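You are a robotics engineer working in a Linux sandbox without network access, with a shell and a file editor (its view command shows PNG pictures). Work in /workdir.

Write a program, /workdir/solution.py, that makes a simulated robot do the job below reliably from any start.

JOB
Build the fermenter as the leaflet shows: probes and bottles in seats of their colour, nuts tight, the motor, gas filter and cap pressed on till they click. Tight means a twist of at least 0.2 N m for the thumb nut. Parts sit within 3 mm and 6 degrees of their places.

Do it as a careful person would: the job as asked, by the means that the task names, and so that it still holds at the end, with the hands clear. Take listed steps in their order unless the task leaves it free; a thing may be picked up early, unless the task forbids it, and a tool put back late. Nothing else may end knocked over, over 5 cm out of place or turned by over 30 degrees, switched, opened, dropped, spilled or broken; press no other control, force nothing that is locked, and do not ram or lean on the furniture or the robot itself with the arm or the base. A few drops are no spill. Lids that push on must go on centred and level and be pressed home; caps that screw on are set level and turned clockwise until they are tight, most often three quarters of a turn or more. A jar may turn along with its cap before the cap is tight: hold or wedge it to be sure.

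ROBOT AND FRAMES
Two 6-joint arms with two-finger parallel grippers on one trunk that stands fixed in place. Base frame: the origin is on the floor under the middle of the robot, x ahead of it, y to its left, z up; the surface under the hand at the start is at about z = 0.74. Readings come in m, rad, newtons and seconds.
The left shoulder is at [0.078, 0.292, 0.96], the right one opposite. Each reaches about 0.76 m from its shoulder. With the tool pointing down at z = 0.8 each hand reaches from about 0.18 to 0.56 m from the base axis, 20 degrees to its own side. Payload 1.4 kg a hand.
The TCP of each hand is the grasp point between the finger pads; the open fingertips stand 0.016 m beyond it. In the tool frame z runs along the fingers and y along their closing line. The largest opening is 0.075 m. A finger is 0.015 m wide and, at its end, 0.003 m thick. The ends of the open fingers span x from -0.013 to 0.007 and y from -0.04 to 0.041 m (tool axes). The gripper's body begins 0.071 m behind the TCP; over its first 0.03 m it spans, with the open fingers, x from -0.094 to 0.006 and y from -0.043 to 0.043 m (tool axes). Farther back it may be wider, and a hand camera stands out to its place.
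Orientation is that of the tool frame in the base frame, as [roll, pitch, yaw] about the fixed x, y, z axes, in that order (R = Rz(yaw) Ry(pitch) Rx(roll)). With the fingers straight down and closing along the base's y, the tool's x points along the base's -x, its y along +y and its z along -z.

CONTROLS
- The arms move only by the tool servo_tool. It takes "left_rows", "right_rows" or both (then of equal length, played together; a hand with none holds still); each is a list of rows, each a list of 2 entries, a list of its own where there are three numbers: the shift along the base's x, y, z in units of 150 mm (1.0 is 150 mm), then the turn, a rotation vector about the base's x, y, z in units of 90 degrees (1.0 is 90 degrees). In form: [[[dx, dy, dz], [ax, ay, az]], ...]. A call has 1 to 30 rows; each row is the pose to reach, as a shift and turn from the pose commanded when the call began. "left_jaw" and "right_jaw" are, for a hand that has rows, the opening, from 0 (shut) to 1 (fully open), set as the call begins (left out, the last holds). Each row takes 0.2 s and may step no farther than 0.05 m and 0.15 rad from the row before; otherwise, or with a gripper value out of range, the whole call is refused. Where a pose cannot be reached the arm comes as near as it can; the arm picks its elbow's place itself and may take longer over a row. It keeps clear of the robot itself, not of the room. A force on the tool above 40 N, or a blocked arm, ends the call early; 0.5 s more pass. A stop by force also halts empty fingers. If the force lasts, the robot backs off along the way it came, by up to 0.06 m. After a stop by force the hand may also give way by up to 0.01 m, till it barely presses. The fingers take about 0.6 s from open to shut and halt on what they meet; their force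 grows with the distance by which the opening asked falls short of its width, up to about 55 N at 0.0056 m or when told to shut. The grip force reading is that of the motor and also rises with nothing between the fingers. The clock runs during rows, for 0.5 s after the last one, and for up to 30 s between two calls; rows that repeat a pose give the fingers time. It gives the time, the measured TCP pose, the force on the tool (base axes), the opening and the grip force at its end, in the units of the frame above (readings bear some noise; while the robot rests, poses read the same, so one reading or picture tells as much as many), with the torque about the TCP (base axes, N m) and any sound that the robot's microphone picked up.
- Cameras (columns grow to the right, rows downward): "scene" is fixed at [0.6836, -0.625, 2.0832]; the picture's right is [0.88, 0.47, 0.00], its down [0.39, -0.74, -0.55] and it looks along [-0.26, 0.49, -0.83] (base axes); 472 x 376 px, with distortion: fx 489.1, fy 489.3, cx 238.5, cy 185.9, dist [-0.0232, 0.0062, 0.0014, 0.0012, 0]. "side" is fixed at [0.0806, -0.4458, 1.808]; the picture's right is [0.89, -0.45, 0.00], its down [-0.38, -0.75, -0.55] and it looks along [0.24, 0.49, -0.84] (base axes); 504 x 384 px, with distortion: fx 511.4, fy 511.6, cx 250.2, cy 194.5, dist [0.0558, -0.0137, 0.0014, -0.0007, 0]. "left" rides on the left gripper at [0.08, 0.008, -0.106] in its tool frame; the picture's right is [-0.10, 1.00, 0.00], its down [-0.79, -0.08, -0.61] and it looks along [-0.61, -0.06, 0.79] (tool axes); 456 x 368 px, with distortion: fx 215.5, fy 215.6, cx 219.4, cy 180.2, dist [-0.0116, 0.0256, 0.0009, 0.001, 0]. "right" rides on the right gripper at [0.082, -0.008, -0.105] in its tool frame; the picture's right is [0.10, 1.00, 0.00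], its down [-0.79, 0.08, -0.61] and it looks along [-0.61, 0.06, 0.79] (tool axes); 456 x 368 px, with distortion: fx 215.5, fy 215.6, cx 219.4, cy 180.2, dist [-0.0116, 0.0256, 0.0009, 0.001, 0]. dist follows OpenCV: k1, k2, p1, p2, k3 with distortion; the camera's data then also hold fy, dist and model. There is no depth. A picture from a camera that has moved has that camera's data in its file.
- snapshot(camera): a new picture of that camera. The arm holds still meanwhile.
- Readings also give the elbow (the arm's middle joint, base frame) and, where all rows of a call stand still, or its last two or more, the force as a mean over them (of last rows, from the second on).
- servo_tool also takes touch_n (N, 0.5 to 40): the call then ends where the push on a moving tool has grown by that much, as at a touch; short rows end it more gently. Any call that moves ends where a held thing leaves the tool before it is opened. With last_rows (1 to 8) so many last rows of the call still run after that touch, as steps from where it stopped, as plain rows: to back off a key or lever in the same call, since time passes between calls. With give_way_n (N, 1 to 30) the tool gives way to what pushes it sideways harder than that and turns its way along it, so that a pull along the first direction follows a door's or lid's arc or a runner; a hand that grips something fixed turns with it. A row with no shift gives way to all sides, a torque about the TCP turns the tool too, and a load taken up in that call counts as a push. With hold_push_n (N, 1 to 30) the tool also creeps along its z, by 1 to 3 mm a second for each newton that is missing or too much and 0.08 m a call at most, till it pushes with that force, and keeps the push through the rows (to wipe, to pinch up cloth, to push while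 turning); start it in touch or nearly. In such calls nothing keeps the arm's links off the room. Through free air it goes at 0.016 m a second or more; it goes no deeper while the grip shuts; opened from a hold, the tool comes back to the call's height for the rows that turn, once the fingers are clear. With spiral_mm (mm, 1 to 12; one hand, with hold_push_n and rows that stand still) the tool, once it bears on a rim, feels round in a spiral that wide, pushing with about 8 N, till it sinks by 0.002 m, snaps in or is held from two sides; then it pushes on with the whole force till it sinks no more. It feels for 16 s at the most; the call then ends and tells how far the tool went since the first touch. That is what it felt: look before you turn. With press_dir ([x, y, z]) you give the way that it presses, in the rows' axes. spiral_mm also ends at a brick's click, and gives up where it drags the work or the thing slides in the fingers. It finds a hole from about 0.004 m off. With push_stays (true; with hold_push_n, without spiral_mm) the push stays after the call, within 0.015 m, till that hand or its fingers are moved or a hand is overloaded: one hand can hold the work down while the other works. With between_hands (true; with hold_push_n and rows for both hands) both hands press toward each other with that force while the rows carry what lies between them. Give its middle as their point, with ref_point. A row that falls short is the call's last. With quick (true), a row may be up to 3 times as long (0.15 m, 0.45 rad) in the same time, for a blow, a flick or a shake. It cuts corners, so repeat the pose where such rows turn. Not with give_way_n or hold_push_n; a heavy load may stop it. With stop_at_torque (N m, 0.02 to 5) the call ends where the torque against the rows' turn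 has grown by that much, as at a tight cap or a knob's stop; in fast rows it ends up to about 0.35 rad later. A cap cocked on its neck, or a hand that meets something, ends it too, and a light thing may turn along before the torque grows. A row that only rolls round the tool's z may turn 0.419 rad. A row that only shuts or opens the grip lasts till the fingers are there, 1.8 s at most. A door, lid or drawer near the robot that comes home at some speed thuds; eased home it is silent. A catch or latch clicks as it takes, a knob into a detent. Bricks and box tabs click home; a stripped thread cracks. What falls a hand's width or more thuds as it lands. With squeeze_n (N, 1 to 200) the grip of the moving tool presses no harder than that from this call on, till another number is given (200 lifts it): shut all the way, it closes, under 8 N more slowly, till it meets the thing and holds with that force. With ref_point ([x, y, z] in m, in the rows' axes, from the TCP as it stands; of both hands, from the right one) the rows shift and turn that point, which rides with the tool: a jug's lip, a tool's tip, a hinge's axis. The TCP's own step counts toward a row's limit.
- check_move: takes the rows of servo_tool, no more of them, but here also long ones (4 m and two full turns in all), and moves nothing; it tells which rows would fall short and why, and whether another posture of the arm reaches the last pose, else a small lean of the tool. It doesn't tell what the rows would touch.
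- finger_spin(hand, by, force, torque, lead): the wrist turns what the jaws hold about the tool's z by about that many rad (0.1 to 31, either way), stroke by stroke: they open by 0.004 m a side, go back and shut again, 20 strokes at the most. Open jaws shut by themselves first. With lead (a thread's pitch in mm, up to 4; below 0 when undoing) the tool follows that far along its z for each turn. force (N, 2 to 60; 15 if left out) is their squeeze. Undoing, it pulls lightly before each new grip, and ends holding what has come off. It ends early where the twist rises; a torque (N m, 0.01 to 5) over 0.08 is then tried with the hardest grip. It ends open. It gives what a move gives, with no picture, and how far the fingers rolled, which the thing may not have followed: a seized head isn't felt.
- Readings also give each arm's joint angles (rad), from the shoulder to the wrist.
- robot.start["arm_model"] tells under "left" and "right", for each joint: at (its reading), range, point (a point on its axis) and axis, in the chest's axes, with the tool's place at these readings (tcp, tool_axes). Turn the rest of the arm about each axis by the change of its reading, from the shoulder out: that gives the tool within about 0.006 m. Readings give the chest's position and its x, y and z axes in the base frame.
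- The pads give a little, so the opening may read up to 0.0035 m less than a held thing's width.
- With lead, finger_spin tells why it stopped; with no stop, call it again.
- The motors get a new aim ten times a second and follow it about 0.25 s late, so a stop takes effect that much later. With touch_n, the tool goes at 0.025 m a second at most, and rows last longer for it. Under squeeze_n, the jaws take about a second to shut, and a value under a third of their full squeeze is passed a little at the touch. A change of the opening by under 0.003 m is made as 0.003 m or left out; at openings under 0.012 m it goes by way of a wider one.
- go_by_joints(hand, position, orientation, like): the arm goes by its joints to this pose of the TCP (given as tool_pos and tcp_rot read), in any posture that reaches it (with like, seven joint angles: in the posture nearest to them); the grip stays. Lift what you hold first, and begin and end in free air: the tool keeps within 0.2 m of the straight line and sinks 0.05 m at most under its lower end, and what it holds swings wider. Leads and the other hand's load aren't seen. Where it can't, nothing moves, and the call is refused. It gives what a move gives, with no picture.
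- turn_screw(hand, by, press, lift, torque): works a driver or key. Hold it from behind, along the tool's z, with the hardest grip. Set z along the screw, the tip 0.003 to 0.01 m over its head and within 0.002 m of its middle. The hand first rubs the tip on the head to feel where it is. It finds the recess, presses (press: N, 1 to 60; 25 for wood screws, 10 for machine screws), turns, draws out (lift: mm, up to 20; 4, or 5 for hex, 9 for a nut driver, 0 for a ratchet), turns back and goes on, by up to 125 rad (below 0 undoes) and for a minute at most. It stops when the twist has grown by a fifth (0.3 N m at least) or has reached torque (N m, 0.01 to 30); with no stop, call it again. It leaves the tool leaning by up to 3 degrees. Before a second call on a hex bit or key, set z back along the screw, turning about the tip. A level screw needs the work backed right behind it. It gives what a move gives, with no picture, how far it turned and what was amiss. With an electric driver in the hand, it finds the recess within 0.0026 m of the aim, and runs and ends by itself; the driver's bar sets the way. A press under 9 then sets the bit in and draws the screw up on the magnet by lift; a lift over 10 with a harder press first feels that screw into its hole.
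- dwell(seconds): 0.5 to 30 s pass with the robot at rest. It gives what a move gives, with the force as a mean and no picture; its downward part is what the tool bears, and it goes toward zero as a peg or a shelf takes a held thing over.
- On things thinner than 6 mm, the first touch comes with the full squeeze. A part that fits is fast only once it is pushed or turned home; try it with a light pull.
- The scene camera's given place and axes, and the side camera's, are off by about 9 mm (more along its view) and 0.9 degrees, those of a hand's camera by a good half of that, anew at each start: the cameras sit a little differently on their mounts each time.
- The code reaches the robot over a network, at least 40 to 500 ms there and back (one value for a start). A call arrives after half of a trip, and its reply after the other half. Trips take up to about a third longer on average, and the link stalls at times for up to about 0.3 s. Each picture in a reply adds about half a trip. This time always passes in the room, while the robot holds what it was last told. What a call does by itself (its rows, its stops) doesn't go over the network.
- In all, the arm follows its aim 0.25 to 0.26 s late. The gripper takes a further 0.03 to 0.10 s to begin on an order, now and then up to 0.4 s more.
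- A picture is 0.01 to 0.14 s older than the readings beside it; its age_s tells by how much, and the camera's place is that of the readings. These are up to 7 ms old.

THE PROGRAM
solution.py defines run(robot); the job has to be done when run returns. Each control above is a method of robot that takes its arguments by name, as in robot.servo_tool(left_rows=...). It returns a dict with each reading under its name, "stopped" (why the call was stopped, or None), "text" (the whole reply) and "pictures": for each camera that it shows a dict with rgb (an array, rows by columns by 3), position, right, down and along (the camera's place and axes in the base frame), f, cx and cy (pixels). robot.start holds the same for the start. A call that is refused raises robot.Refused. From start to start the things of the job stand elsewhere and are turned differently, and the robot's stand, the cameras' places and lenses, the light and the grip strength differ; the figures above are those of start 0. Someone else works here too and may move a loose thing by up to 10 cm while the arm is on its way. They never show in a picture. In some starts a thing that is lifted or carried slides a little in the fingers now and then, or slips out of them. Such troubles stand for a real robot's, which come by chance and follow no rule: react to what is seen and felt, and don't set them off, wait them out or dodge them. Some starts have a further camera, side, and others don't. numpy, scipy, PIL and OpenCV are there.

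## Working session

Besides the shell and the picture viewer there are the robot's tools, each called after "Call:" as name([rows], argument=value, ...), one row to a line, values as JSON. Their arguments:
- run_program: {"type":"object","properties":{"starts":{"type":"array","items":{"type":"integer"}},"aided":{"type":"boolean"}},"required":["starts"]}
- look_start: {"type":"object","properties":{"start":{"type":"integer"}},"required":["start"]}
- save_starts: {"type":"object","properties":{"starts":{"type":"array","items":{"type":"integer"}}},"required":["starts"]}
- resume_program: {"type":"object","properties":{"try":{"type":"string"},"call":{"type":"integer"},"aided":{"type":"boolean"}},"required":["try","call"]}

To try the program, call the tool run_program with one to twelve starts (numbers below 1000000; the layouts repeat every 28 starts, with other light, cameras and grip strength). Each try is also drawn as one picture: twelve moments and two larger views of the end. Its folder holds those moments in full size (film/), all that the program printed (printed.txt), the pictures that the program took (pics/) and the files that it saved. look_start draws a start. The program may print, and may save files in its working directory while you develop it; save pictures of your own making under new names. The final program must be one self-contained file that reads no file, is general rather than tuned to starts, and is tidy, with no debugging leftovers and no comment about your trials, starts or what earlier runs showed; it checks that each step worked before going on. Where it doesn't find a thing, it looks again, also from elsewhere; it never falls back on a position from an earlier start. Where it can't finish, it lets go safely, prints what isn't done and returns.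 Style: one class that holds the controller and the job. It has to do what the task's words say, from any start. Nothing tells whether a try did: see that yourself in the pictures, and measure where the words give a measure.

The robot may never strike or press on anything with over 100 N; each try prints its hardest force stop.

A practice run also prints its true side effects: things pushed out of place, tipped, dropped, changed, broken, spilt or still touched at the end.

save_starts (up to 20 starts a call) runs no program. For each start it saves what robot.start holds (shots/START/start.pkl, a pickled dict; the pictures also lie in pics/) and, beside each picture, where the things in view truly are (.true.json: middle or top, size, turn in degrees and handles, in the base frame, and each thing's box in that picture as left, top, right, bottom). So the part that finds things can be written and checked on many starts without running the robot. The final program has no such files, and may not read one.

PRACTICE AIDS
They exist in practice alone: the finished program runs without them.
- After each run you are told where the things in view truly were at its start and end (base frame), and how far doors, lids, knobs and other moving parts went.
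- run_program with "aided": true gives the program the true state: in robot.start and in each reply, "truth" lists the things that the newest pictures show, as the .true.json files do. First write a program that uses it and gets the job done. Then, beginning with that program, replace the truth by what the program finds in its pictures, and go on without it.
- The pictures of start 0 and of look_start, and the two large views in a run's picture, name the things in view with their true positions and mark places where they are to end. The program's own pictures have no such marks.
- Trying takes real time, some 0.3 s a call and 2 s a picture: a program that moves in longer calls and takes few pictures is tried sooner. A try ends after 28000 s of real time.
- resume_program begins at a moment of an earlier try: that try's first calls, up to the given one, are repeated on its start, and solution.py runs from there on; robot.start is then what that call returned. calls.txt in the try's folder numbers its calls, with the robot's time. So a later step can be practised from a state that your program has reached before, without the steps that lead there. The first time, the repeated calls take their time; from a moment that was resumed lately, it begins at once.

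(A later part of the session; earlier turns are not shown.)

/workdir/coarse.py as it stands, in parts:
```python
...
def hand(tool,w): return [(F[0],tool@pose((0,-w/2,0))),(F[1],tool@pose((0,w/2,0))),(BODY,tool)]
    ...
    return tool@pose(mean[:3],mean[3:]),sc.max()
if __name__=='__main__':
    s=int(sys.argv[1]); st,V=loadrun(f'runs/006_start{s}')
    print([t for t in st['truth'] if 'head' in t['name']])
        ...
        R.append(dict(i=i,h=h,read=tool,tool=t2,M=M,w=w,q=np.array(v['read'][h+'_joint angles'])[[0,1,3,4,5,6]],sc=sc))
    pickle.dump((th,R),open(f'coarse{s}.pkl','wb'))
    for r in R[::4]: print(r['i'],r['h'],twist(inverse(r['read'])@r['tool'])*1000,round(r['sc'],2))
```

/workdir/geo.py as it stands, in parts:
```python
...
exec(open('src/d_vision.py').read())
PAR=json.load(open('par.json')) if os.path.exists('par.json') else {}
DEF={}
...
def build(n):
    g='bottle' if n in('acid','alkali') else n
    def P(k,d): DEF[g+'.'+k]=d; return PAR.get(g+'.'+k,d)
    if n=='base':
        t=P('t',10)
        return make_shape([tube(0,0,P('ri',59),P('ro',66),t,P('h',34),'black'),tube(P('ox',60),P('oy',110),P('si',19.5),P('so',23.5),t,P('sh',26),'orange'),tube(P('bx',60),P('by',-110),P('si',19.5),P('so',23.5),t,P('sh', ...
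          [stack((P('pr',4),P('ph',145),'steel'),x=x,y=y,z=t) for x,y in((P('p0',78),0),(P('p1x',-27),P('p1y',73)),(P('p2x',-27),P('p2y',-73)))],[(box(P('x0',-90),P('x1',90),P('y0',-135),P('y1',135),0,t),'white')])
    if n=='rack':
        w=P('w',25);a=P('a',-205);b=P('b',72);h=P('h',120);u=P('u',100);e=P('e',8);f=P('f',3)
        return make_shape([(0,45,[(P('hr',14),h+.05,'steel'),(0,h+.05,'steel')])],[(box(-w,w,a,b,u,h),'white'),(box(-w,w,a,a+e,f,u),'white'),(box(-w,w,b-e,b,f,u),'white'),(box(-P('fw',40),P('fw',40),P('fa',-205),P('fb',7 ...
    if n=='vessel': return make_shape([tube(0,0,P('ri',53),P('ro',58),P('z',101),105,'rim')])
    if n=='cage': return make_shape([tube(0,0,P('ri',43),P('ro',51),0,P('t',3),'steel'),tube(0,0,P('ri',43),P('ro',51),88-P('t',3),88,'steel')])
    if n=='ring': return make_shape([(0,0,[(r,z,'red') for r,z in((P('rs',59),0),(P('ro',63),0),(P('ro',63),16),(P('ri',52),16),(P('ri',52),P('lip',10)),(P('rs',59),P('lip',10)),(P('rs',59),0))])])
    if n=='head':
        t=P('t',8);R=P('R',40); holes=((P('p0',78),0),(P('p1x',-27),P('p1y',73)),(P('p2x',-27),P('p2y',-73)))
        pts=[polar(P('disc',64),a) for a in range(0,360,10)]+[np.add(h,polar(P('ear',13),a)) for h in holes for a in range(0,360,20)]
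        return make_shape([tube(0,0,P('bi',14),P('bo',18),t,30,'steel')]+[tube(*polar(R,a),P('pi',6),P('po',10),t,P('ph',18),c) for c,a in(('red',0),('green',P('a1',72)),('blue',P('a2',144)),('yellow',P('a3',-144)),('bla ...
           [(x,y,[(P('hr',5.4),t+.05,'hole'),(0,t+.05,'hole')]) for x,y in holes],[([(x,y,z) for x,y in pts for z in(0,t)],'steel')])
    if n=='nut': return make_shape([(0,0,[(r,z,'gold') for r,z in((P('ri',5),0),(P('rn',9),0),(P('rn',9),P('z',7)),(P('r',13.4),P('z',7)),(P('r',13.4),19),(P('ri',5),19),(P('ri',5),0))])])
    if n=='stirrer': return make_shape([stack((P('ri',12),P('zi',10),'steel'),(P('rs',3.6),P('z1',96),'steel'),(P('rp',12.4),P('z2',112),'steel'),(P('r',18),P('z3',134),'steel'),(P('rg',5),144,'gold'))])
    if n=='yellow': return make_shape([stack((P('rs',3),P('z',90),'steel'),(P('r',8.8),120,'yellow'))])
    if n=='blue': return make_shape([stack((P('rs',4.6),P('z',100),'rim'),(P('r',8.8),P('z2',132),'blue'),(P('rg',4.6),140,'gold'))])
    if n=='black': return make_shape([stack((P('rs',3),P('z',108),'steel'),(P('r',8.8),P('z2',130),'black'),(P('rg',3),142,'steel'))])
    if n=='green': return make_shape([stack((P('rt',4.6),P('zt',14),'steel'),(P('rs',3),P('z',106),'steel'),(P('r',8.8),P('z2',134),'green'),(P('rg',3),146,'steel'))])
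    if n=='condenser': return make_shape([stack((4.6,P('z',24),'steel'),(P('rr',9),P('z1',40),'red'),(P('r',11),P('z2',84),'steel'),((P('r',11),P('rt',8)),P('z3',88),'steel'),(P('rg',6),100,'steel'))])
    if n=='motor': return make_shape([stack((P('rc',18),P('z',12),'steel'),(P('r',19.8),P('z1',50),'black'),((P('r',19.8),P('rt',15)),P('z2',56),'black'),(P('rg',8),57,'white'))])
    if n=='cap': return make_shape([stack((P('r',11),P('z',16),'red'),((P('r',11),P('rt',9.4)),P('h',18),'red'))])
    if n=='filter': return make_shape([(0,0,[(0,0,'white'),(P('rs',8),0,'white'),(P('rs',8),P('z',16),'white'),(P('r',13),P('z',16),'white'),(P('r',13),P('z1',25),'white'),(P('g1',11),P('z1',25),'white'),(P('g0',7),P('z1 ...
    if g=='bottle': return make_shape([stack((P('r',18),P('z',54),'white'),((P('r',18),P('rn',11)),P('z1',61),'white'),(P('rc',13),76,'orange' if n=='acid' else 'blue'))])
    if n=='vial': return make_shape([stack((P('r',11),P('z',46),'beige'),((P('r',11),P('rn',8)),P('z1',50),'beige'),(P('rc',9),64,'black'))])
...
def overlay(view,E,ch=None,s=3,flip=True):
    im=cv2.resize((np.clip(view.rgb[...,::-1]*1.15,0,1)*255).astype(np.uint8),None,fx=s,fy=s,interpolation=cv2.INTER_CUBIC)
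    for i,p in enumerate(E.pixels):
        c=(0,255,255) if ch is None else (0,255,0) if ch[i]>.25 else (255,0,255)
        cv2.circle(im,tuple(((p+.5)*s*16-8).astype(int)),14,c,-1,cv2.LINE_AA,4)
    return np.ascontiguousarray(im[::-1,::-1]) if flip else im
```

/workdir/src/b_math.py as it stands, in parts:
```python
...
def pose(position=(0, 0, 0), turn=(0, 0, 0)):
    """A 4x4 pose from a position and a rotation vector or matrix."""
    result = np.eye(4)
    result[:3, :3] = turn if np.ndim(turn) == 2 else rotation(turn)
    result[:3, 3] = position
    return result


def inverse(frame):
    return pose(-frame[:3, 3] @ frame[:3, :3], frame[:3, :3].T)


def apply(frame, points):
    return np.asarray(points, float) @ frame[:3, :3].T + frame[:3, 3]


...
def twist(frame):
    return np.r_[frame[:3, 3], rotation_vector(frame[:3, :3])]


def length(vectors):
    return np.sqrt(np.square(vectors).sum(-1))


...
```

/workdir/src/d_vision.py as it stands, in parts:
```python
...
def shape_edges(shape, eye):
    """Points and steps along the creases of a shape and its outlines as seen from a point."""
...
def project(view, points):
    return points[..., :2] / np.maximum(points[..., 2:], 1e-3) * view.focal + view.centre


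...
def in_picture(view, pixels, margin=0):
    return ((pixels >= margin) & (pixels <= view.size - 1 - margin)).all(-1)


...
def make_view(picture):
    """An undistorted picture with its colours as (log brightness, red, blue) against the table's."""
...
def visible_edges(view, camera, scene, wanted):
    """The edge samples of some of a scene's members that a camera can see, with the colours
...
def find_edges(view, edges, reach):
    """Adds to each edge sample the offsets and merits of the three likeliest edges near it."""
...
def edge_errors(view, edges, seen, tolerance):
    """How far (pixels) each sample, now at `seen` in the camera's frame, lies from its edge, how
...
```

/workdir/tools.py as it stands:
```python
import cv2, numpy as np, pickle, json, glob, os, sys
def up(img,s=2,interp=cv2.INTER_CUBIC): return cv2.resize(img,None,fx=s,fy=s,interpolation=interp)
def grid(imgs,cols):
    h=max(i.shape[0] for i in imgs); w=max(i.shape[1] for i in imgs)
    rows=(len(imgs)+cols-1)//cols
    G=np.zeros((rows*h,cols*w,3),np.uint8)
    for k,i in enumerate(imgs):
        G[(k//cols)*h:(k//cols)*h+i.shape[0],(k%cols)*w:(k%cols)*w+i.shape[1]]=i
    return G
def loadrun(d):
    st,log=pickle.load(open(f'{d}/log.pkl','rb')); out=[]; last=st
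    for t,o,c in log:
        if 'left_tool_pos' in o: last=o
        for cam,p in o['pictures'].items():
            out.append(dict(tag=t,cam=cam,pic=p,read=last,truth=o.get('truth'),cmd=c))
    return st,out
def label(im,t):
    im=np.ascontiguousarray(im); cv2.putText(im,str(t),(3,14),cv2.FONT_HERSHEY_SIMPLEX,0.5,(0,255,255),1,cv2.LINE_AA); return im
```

```bash
cd /workdir; cat > bundle.py <<'E'
from coarse import *
RUNS=(27,20,35)
def load(pref):
    D={}
    for s in RUNS:
        th,R=pickle.load(open(f'{pref}{s}.pkl','rb')); st,V=loadrun(f'runs/006_start{s}')
        D[s]=(th,R,{r['i']:make_view(V[r['i']]['pic']) for r in R})
    return D
def iterate(D,reach,tols,free=True,sig=2.,fixed=()):
    names=sorted({n for th,_,_ in D.values() for n,_ in th}); S={n:build(n) for n in names}
    grp=lambda n:'bottle' if n in('acid','alkali') else n
    keys=[k for k in DEF if not k.startswith('finger') and k.split('.')[0] in map(grp,names) and k not in fixed]; S2={}
    for n in names:
        for k in keys:
            if k.startswith(grp(n)+'.'):
                v0=PAR.get(k,DEF[k]);PAR[k]=v0+1e-4;S2[n,k]=build(n);PAR[k]=v0
    off={};N=len(keys)
    for s,(th,_,_) in D.items():
        for j in range(len(th)): off[s,j]=N;N+=6
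    HH=np.zeros((N,N));bb=np.zeros(N);rms=[]
    HH[range(len(keys)),range(len(keys))]=1/sig**2
    for s,(th,R,views) in D.items():
        for j,t in enumerate(th):
            n=t[0]; sg=np.array([.0003,.0003,.0001,1e-4,1e-4,1e-4])
            if n in('base','cap'): sg[:2]=.02
            if n=='head': sg[5]=.005
            if n in('yellow','green','blue','black','condenser'): sg[2:5]=.0003,.005,.005
            T0=ORIG.setdefault((s,j),t[1].copy()); o=off[s,j]+np.arange(6)
            HH[o,o]+=1/sg**2; bb[o]-=twist(inverse(T0)@t[1])/sg**2
        for r in R:
            v=views[r['i']]; cam=r['tool']@r['M']; sc=[(S[n],f) for n,f in th]+hand(r['tool'],r['w'])
            want=[j for j,(n,f) in enumerate(th) if length(f[:3,3]-cam[:3,3])<.45+.1*(n in('base','rack'))]
            if not want: continue
            E=visible_edges(v,cam,sc,want)
            r['n']=0
            if len(E.owner)<10: continue
            find_edges(v,E,reach); Fr=np.array([f for n,f in th])[E.owner]; X=np.einsum('nij,nj->ni',Fr[:,:3,:3],E.points)+Fr[:,:3,3]
            K=np.zeros((len(X),N,3),np.float32)
            for j in np.unique(E.owner):
                n,f=th[j]; m=np.flatnonzero(E.owner==j); eye=apply(inverse(f),cam[:3,3]); p0=shape_edges(S[n],eye)[0]
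                for a,k in enumerate(keys):
                    if (n,k) in S2 and free:
                        p1=shape_edges(S2[n,k],eye)[0]
                        if len(p1)==len(p0):
                            dd=(p1-p0)[E.number[m]]/1e-4
                            if abs(dd).max()<0.02: K[m,a]=dd@f[:3,:3].T
                K[m,off[s,j]:off[s,j]+3]=f[:3,:3].T
                for a in range(3): K[m,off[s,j]+3+a]=np.cross(np.eye(3)[a],E.points[m])@f[:3,:3].T
            for tol in tols:
                cam=r['tool']@r['M']; Y=apply(inverse(cam),X); e,c,g=edge_errors(v,E,Y,tol)
                gt=g@r['M'][:3,:3].T; J=np.c_[-gt,-np.cross(apply(r['M'],Y),gt)]; w=c*E.weight/max(.7,tol/1.5)**2
                L=np.diag(1/np.array([.006,.006,.006,.05,.05,.05])**2)
                H=J.T@(J*w[:,None])+L;b=J.T@(w*e)-L@twist(inverse(r['read'])@r['tool']);d=np.linalg.solve(H,b);r['tool']=r['tool']@pose(d[:3],d[3:])
            r['cov']=np.linalg.inv(H);r['n']=(c*E.weight).sum();r['frac']=r['n']/E.weight.sum()
            Kj=np.einsum('nkj,nj->nk',K,g@cam[:3,:3].T); C=Kj.T@(J*w[:,None])
            HH+=Kj.T@(Kj*w[:,None])-C@np.linalg.solve(H,C.T);bb+=Kj.T@(w*e)-C@d; rms.append((np.sqrt((w*e*e).sum()/(w.sum()+1e-9)),r['frac']))
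    x=np.linalg.solve(HH,bb); sd=np.sqrt(np.diag(np.linalg.inv(HH)))
    for a,k in enumerate(keys): PAR[k]=PAR.get(k,DEF[k])+float(np.clip(x[a],-3,3)); SD[k]=sd[a]
    for s,(th,_,_) in D.items():
        for j,t in enumerate(th): o=off[s,j]; t[1]=t[1]@pose(x[o:o+3],x[o+3:o+6])
    print(reach,np.mean(rms,0),flush=True)
ORIG={};SD={}
for s in RUNS:
    for j,t in enumerate(pickle.load(open(f'coarse{s}.pkl','rb'))[0]): ORIG[s,j]=t[1]
def save(D,pref='fit'):
    for s,(th,R,_) in D.items(): pickle.dump((th,R),open(f'{pref}{s}.pkl','wb'))
    json.dump(PAR,open('par.json','w'))
def report():
    for g in dict.fromkeys(k.split('.')[0] for k in SD): print(g,' '.join(f"{k.split('.')[1]}={PAR[k]:.1f}"+('?' if SD[k]>.3 else '') for k in SD if k.startswith(g+'.')))
def show(D,items,cols,s=2,crop=None,out='v/a.png',dots=True):
    ims=[]
    for it in items:
        run,i=it[:2]; th,R,views=D[run]; r=[r for r in R if r['i']==i][0]; v=views[i]; cam=r['tool']@r['M']
        sc=[(build(n),f) for n,f in th]; E=visible_edges(v,cam,sc+hand(r['tool'],r['w']),range(len(th))); find_edges(v,E,3)
        c=(E.merits*np.exp(-.5*E.offsets**2)).max(1)
        if len(it)>2:
            j=it[2]; px=project(v,apply(inverse(cam)@th[j][1],sc[j][0].points)); px=px[in_picture(v,px)]; lo=px.min(0)-6;hi=px.max(0)+6; m=(lo+hi)/2; z=crop/max(hi-lo)
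            A=np.array([[-z,0,crop/2+z*m[0]],[0,-z,crop/2+z*m[1]]]); im=cv2.warpAffine((np.clip(v.rgb[...,::-1]*1.15,0,1)*255).astype(np.uint8),A,(crop,crop),flags=cv2.INTER_CUBIC)
            for p,cc in zip(E.pixels@A[:,:2].T+A[:,2],c*dots): cv2.circle(im,tuple((p*16).astype(int)),16,(0,255,0) if cc>.25 else (255,0,255),-1,cv2.LINE_AA,4)
        else: im=overlay(v,E,c,s)
        ims.append(label(im,it))
    cv2.imwrite(out,grid(ims,cols))
def closest(D,name,n):
    c=[]
    sh=build(name)
    for s,(th,R,views) in D.items():
        for j,(m,f) in enumerate(th):
            if m!=name: continue
            for r in R:
                Y=apply(inverse(r['tool']@r['M'])@f,(0,0,sh.height*.75)); px=project(views[r['i']],Y)
                if Y[2]>0 and 25<px[0]<430 and 25<px[1]<165: c.append((length(Y),s,r['i'],j))
    return [x[1:] for x in sorted(c)[:n]]
if __name__=='__main__':
    D=load('coarse')
    for reach,tols in [(10,(6,4)),(8,(5,3)),(6,(3,2.5)),(5,(3,2)),(4,(2,1.5)),(4,(1.5,1.2))]: iterate(D,reach,tols)
    save(D);report();show(D,[(27,0),(27,24),(27,29),(27,42),(27,50),(27,64)],2)
E
cp par.json par0.json; export OMP_NUM_THREADS=1; time python bundle.py
```

```text
10 [1.79 0.63]
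8 [1.04 0.67]
6 [0.72 0.69]
5 [0.61 0.69]
4 [0.52 0.67]
4 [0.46 0.65]
bottle r=18.0 z=52.1 rn=11.0? z1=60.1 rc=13.5
base t=11.3 ri=60.4 ro=65.7 h=38.3 ox=55.5 oy=110.0 si=18.6 so=22.4 sh=31.1 bx=55.5 by=-110.2 vx=-66.0 vy=-112.7 vi=11.2 vo=15.4 vh=31.4 p0=78.5 p1x=-26.4 p1y=73.0 p2x=-26.6 p2y=-73.2 pr=3.9 ph=145.7 x0=-87.6 x1=97.5 y0=-134.8 y1=134.4
black rs=2.9 z=108.2 r=8.8 z2=131.3 rg=2.6
blue rs=4.8 z=100.3 r=8.8 z2=131.5 rg=4.7
cage ri=43.5 ro=49.7 t=1.7
condenser z=24.0 rr=8.8 z1=42.5 r=11.0 z2=86.0 rt=9.0 z3=89.0 rg=5.9
filter rs=8.1 z=10.6? r=11.3 z1=23.7 g1=11.1 g0=7.0 rn=2.0
green rt=4.7 zt=16.6 rs=3.1 z=106.3 r=8.8 z2=135.3 rg=2.7
head t=10.8 R=36.1 p0=77.9 p1x=-26.6 p1y=73.1 p2x=-26.5 p2y=-73.2 disc=64.1 ear=13.2 bi=14.4 bo=18.9 a1=72.0 a2=143.9 a3=-144.0 a4=-71.9 pi=5.6 po=10.4 ph=22.0 hr=4.8
motor rc=16.0? z=12.0 r=19.4 z1=51.7 rt=13.1 z2=56.9 rg=7.9
nut ri=4.7 rn=8.7 z=8.2 r=13.2
rack w=24.1 a=-207.6 b=73.0 h=118.5 u=98.3 e=5.2 f=1.0 hr=14.6 fw=34.0 fa=-208.4 fb=73.2
ring rs=60.8 ro=62.7 ri=51.9 lip=15.2
stirrer ri=8.1 zi=7.6 rs=2.9 z1=96.0 rp=13.5 z2=112.1 r=17.9 z3=133.7 rg=5.7
vessel ri=53.7 ro=58.2 z=96.8
vial r=10.9 z=40.0? rn=6.6? z1=48.0 rc=9.2
yellow rs=2.4 z=90.8 r=8.9
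real	1m28.085s
user	1m23.254s
sys	0m1.394s
```

View /workdir/v/a.png

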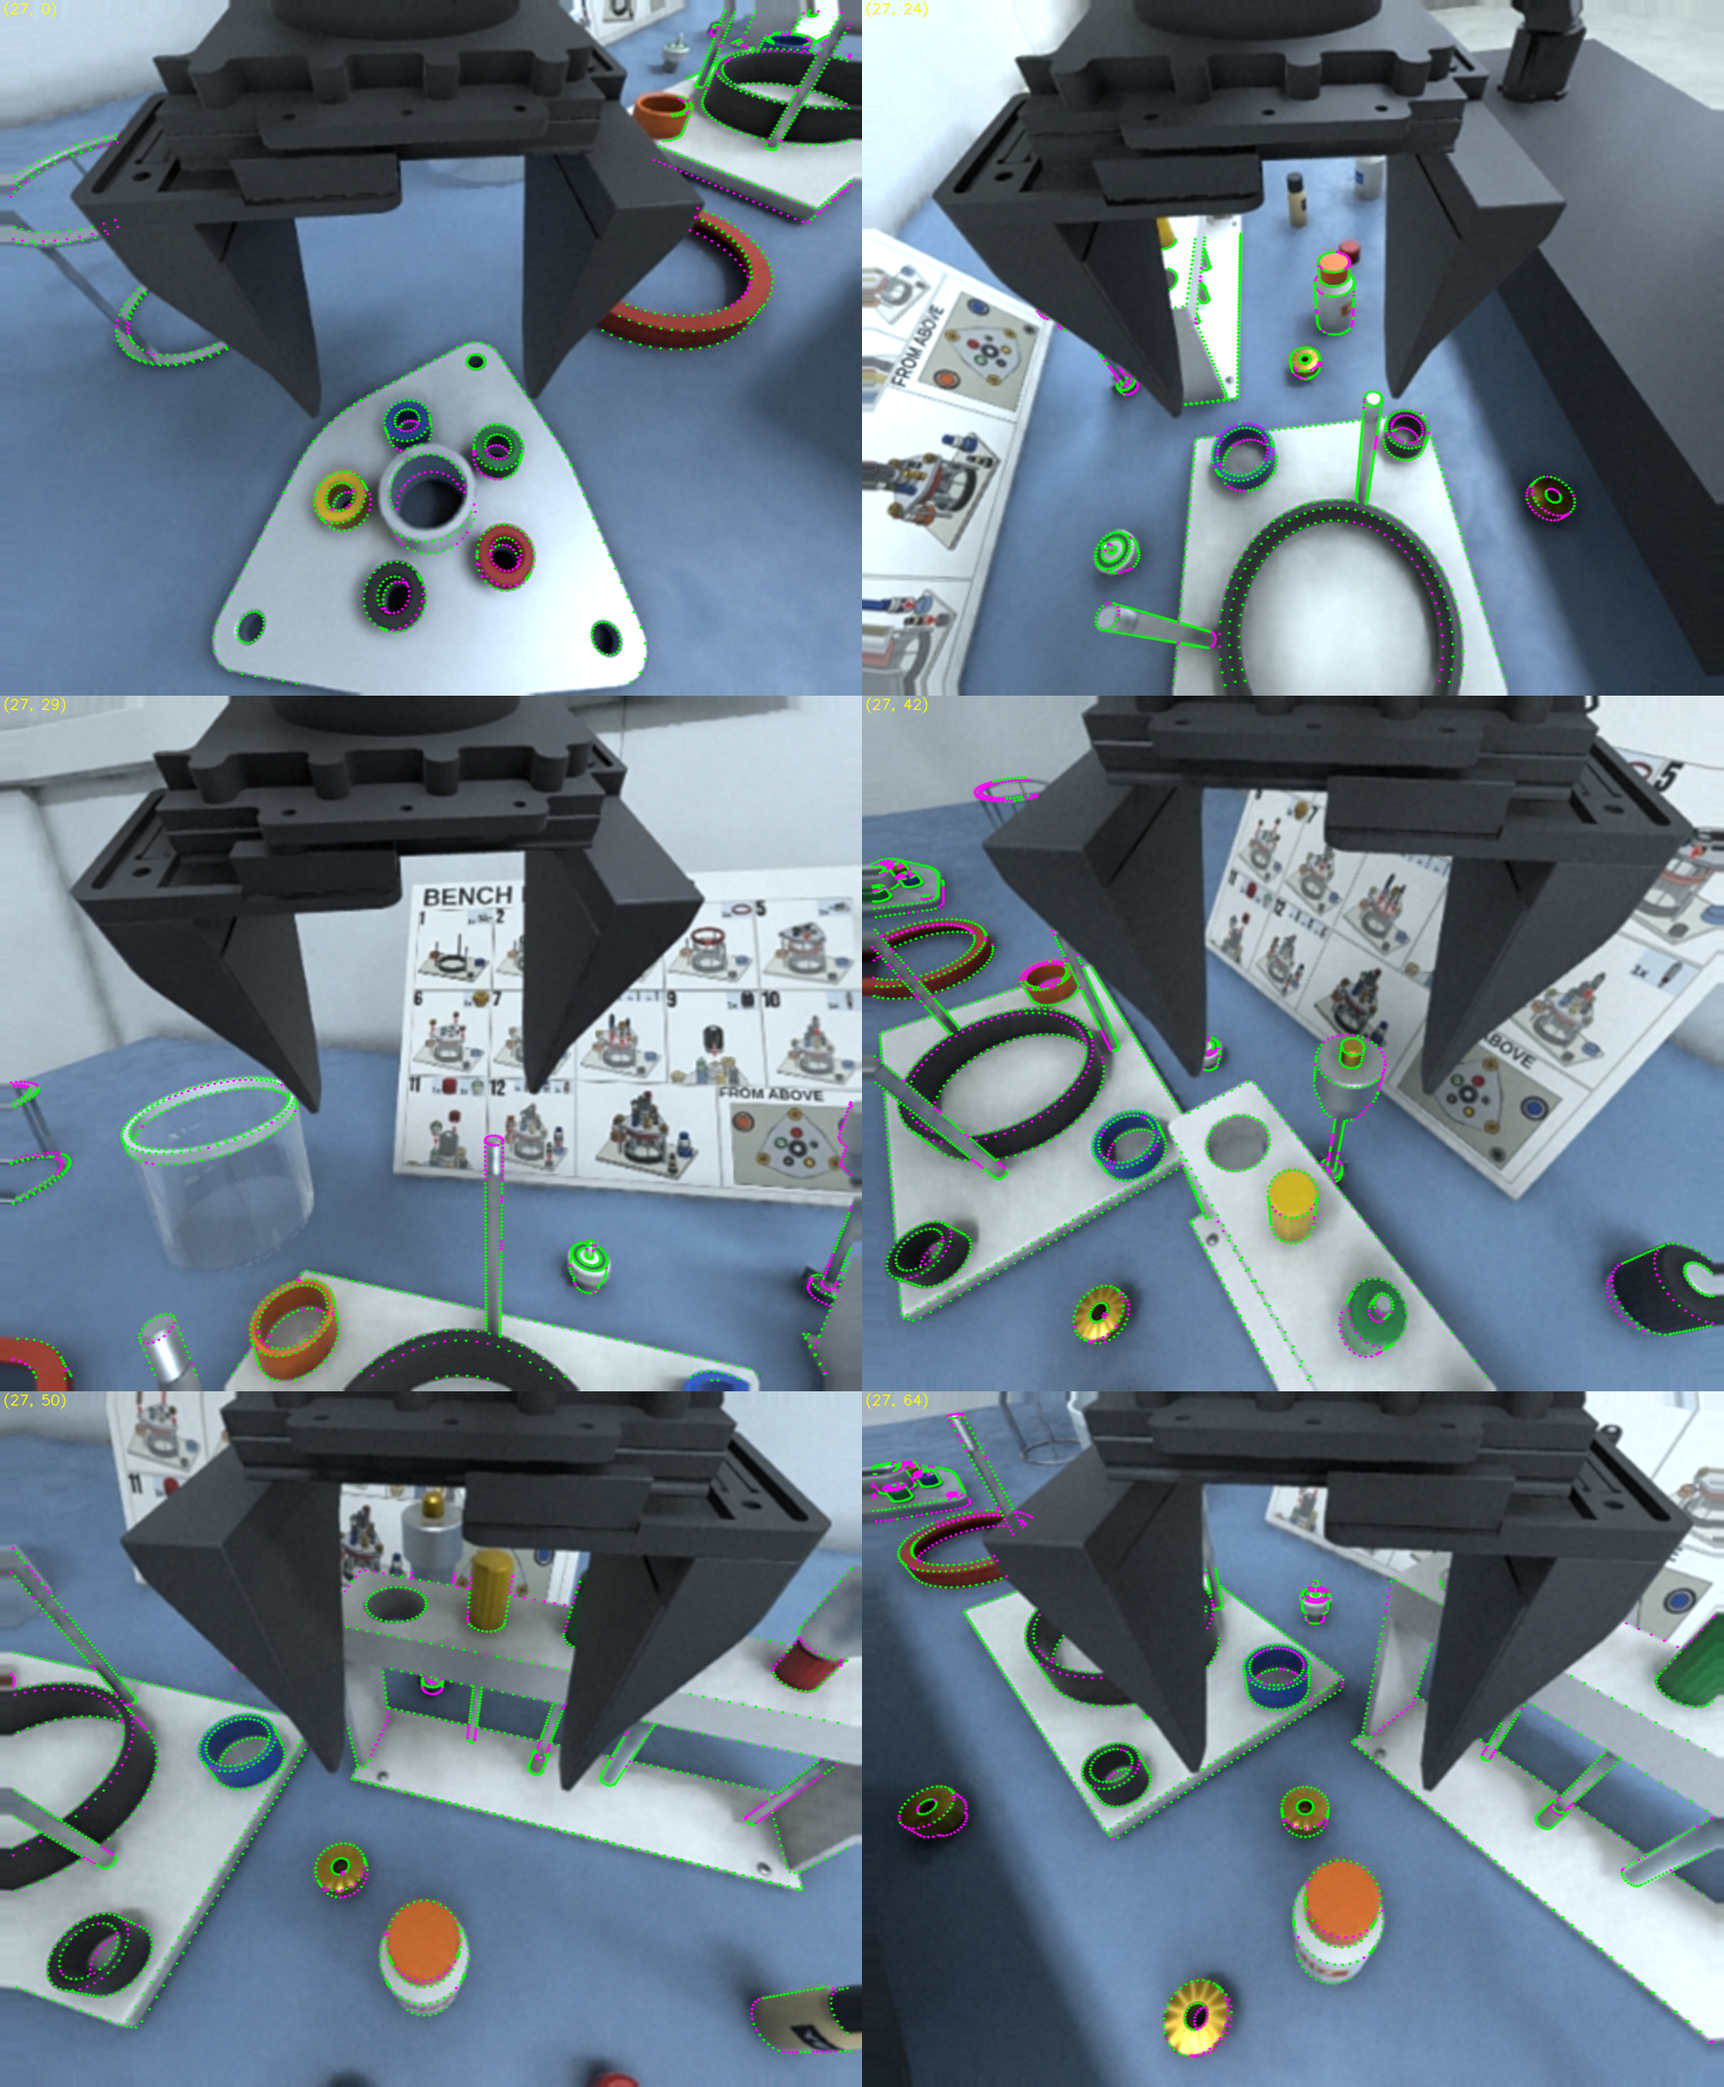

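```bash
cd /workdir; cat > b2.py <<'E'
from bundle import *
D=load('fit')
for reach,tols in [(4,(2,1.5)),(3,(1.5,1.2)),(3,(1.2,1)),(3,(1,1))]: iterate(D,reach,tols)
save(D);report()
for s in RUNS: print(s,[(n,(f[:3,3]*1000).round(1)) for n,f in D[s][0] if n in('base','rack')])
it=[]
for n in ('stirrer','nut','motor','filter','ring','cage'): it+=closest(D,n,12)[::2]
show(D,it,6,crop=300)
E
export OMP_NUM_THREADS=1; time python b2.py
```

```text
4 [0.5  0.67]
3 [0.45 0.65]
3 [0.41 0.62]
3 [0.41 0.62]
bottle r=18.0 z=52.2 rn=11.0? z1=60.2 rc=13.5
base t=11.1 ri=60.5 ro=65.8 h=37.9 ox=55.5 oy=110.1 si=18.5 so=22.4 sh=30.9 bx=55.4 by=-110.2 vx=-66.1 vy=-112.8 vi=11.1 vo=15.4 vh=31.2 p0=78.5 p1x=-26.4 p1y=73.1 p2x=-26.6 p2y=-73.1 pr=3.9 ph=145.3 x0=-87.6 x1=97.5 y0=-134.9 y1=134.5
black rs=2.9 z=108.2 r=8.8 z2=131.3 rg=2.6
blue rs=4.9 z=100.3 r=8.8 z2=131.5 rg=4.7
cage ri=43.5 ro=49.7 t=1.9
condenser z=24.1 rr=8.8 z1=42.9 r=11.0 z2=86.2 rt=8.9 z3=89.1 rg=5.9
filter rs=8.1 z=10.6? r=11.3 z1=23.7 g1=11.1 g0=7.0 rn=2.0
green rt=4.7 zt=16.6 rs=3.0 z=106.3 r=8.8 z2=135.4 rg=2.7
head t=10.9 R=36.0 p0=77.8 p1x=-26.5 p1y=73.0 p2x=-26.5 p2y=-73.1 disc=64.0 ear=13.3 bi=14.4 bo=18.9 a1=72.0 a2=143.9 a3=-144.0 a4=-72.0 pi=5.4 po=10.4 ph=22.1 hr=4.8
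motor rc=16.1 z=12.1 r=19.6 z1=51.2 rt=13.5 z2=56.8 rg=7.9
nut ri=4.7 rn=8.7 z=8.1 r=13.2
rack w=24.1 a=-207.6 b=73.1 h=118.2 u=98.0 e=5.2 f=0.7 hr=14.6 fw=34.1 fa=-208.3 fb=73.3
ring rs=62.1 ro=62.7 ri=51.9 lip=16.3
stirrer ri=8.2 zi=7.4 rs=3.0 z1=96.2 rp=13.6 z2=112.2 r=18.0 z3=133.7 rg=5.7
vessel ri=53.7 ro=58.2 z=96.8
vial r=10.9 z=40.4? rn=6.8? z1=48.2 rc=9.3
yellow rs=2.4 z=90.8 r=8.9
27 [('base', array([330.7, 150.6, 742.2])), ('rack', array([431.4, -98.3, 741.3]))]
20 [('base', array([381.1, 100.6, 741.5])), ('rack', array([ 481.6, -148.2,  740.8]))]
35 [('base', array([431.2, 200.6, 741.7])), ('rack', array([531.8, -48.2, 740.9]))]
real	0m44.293s
user	0m42.589s
sys	0m1.082s
```

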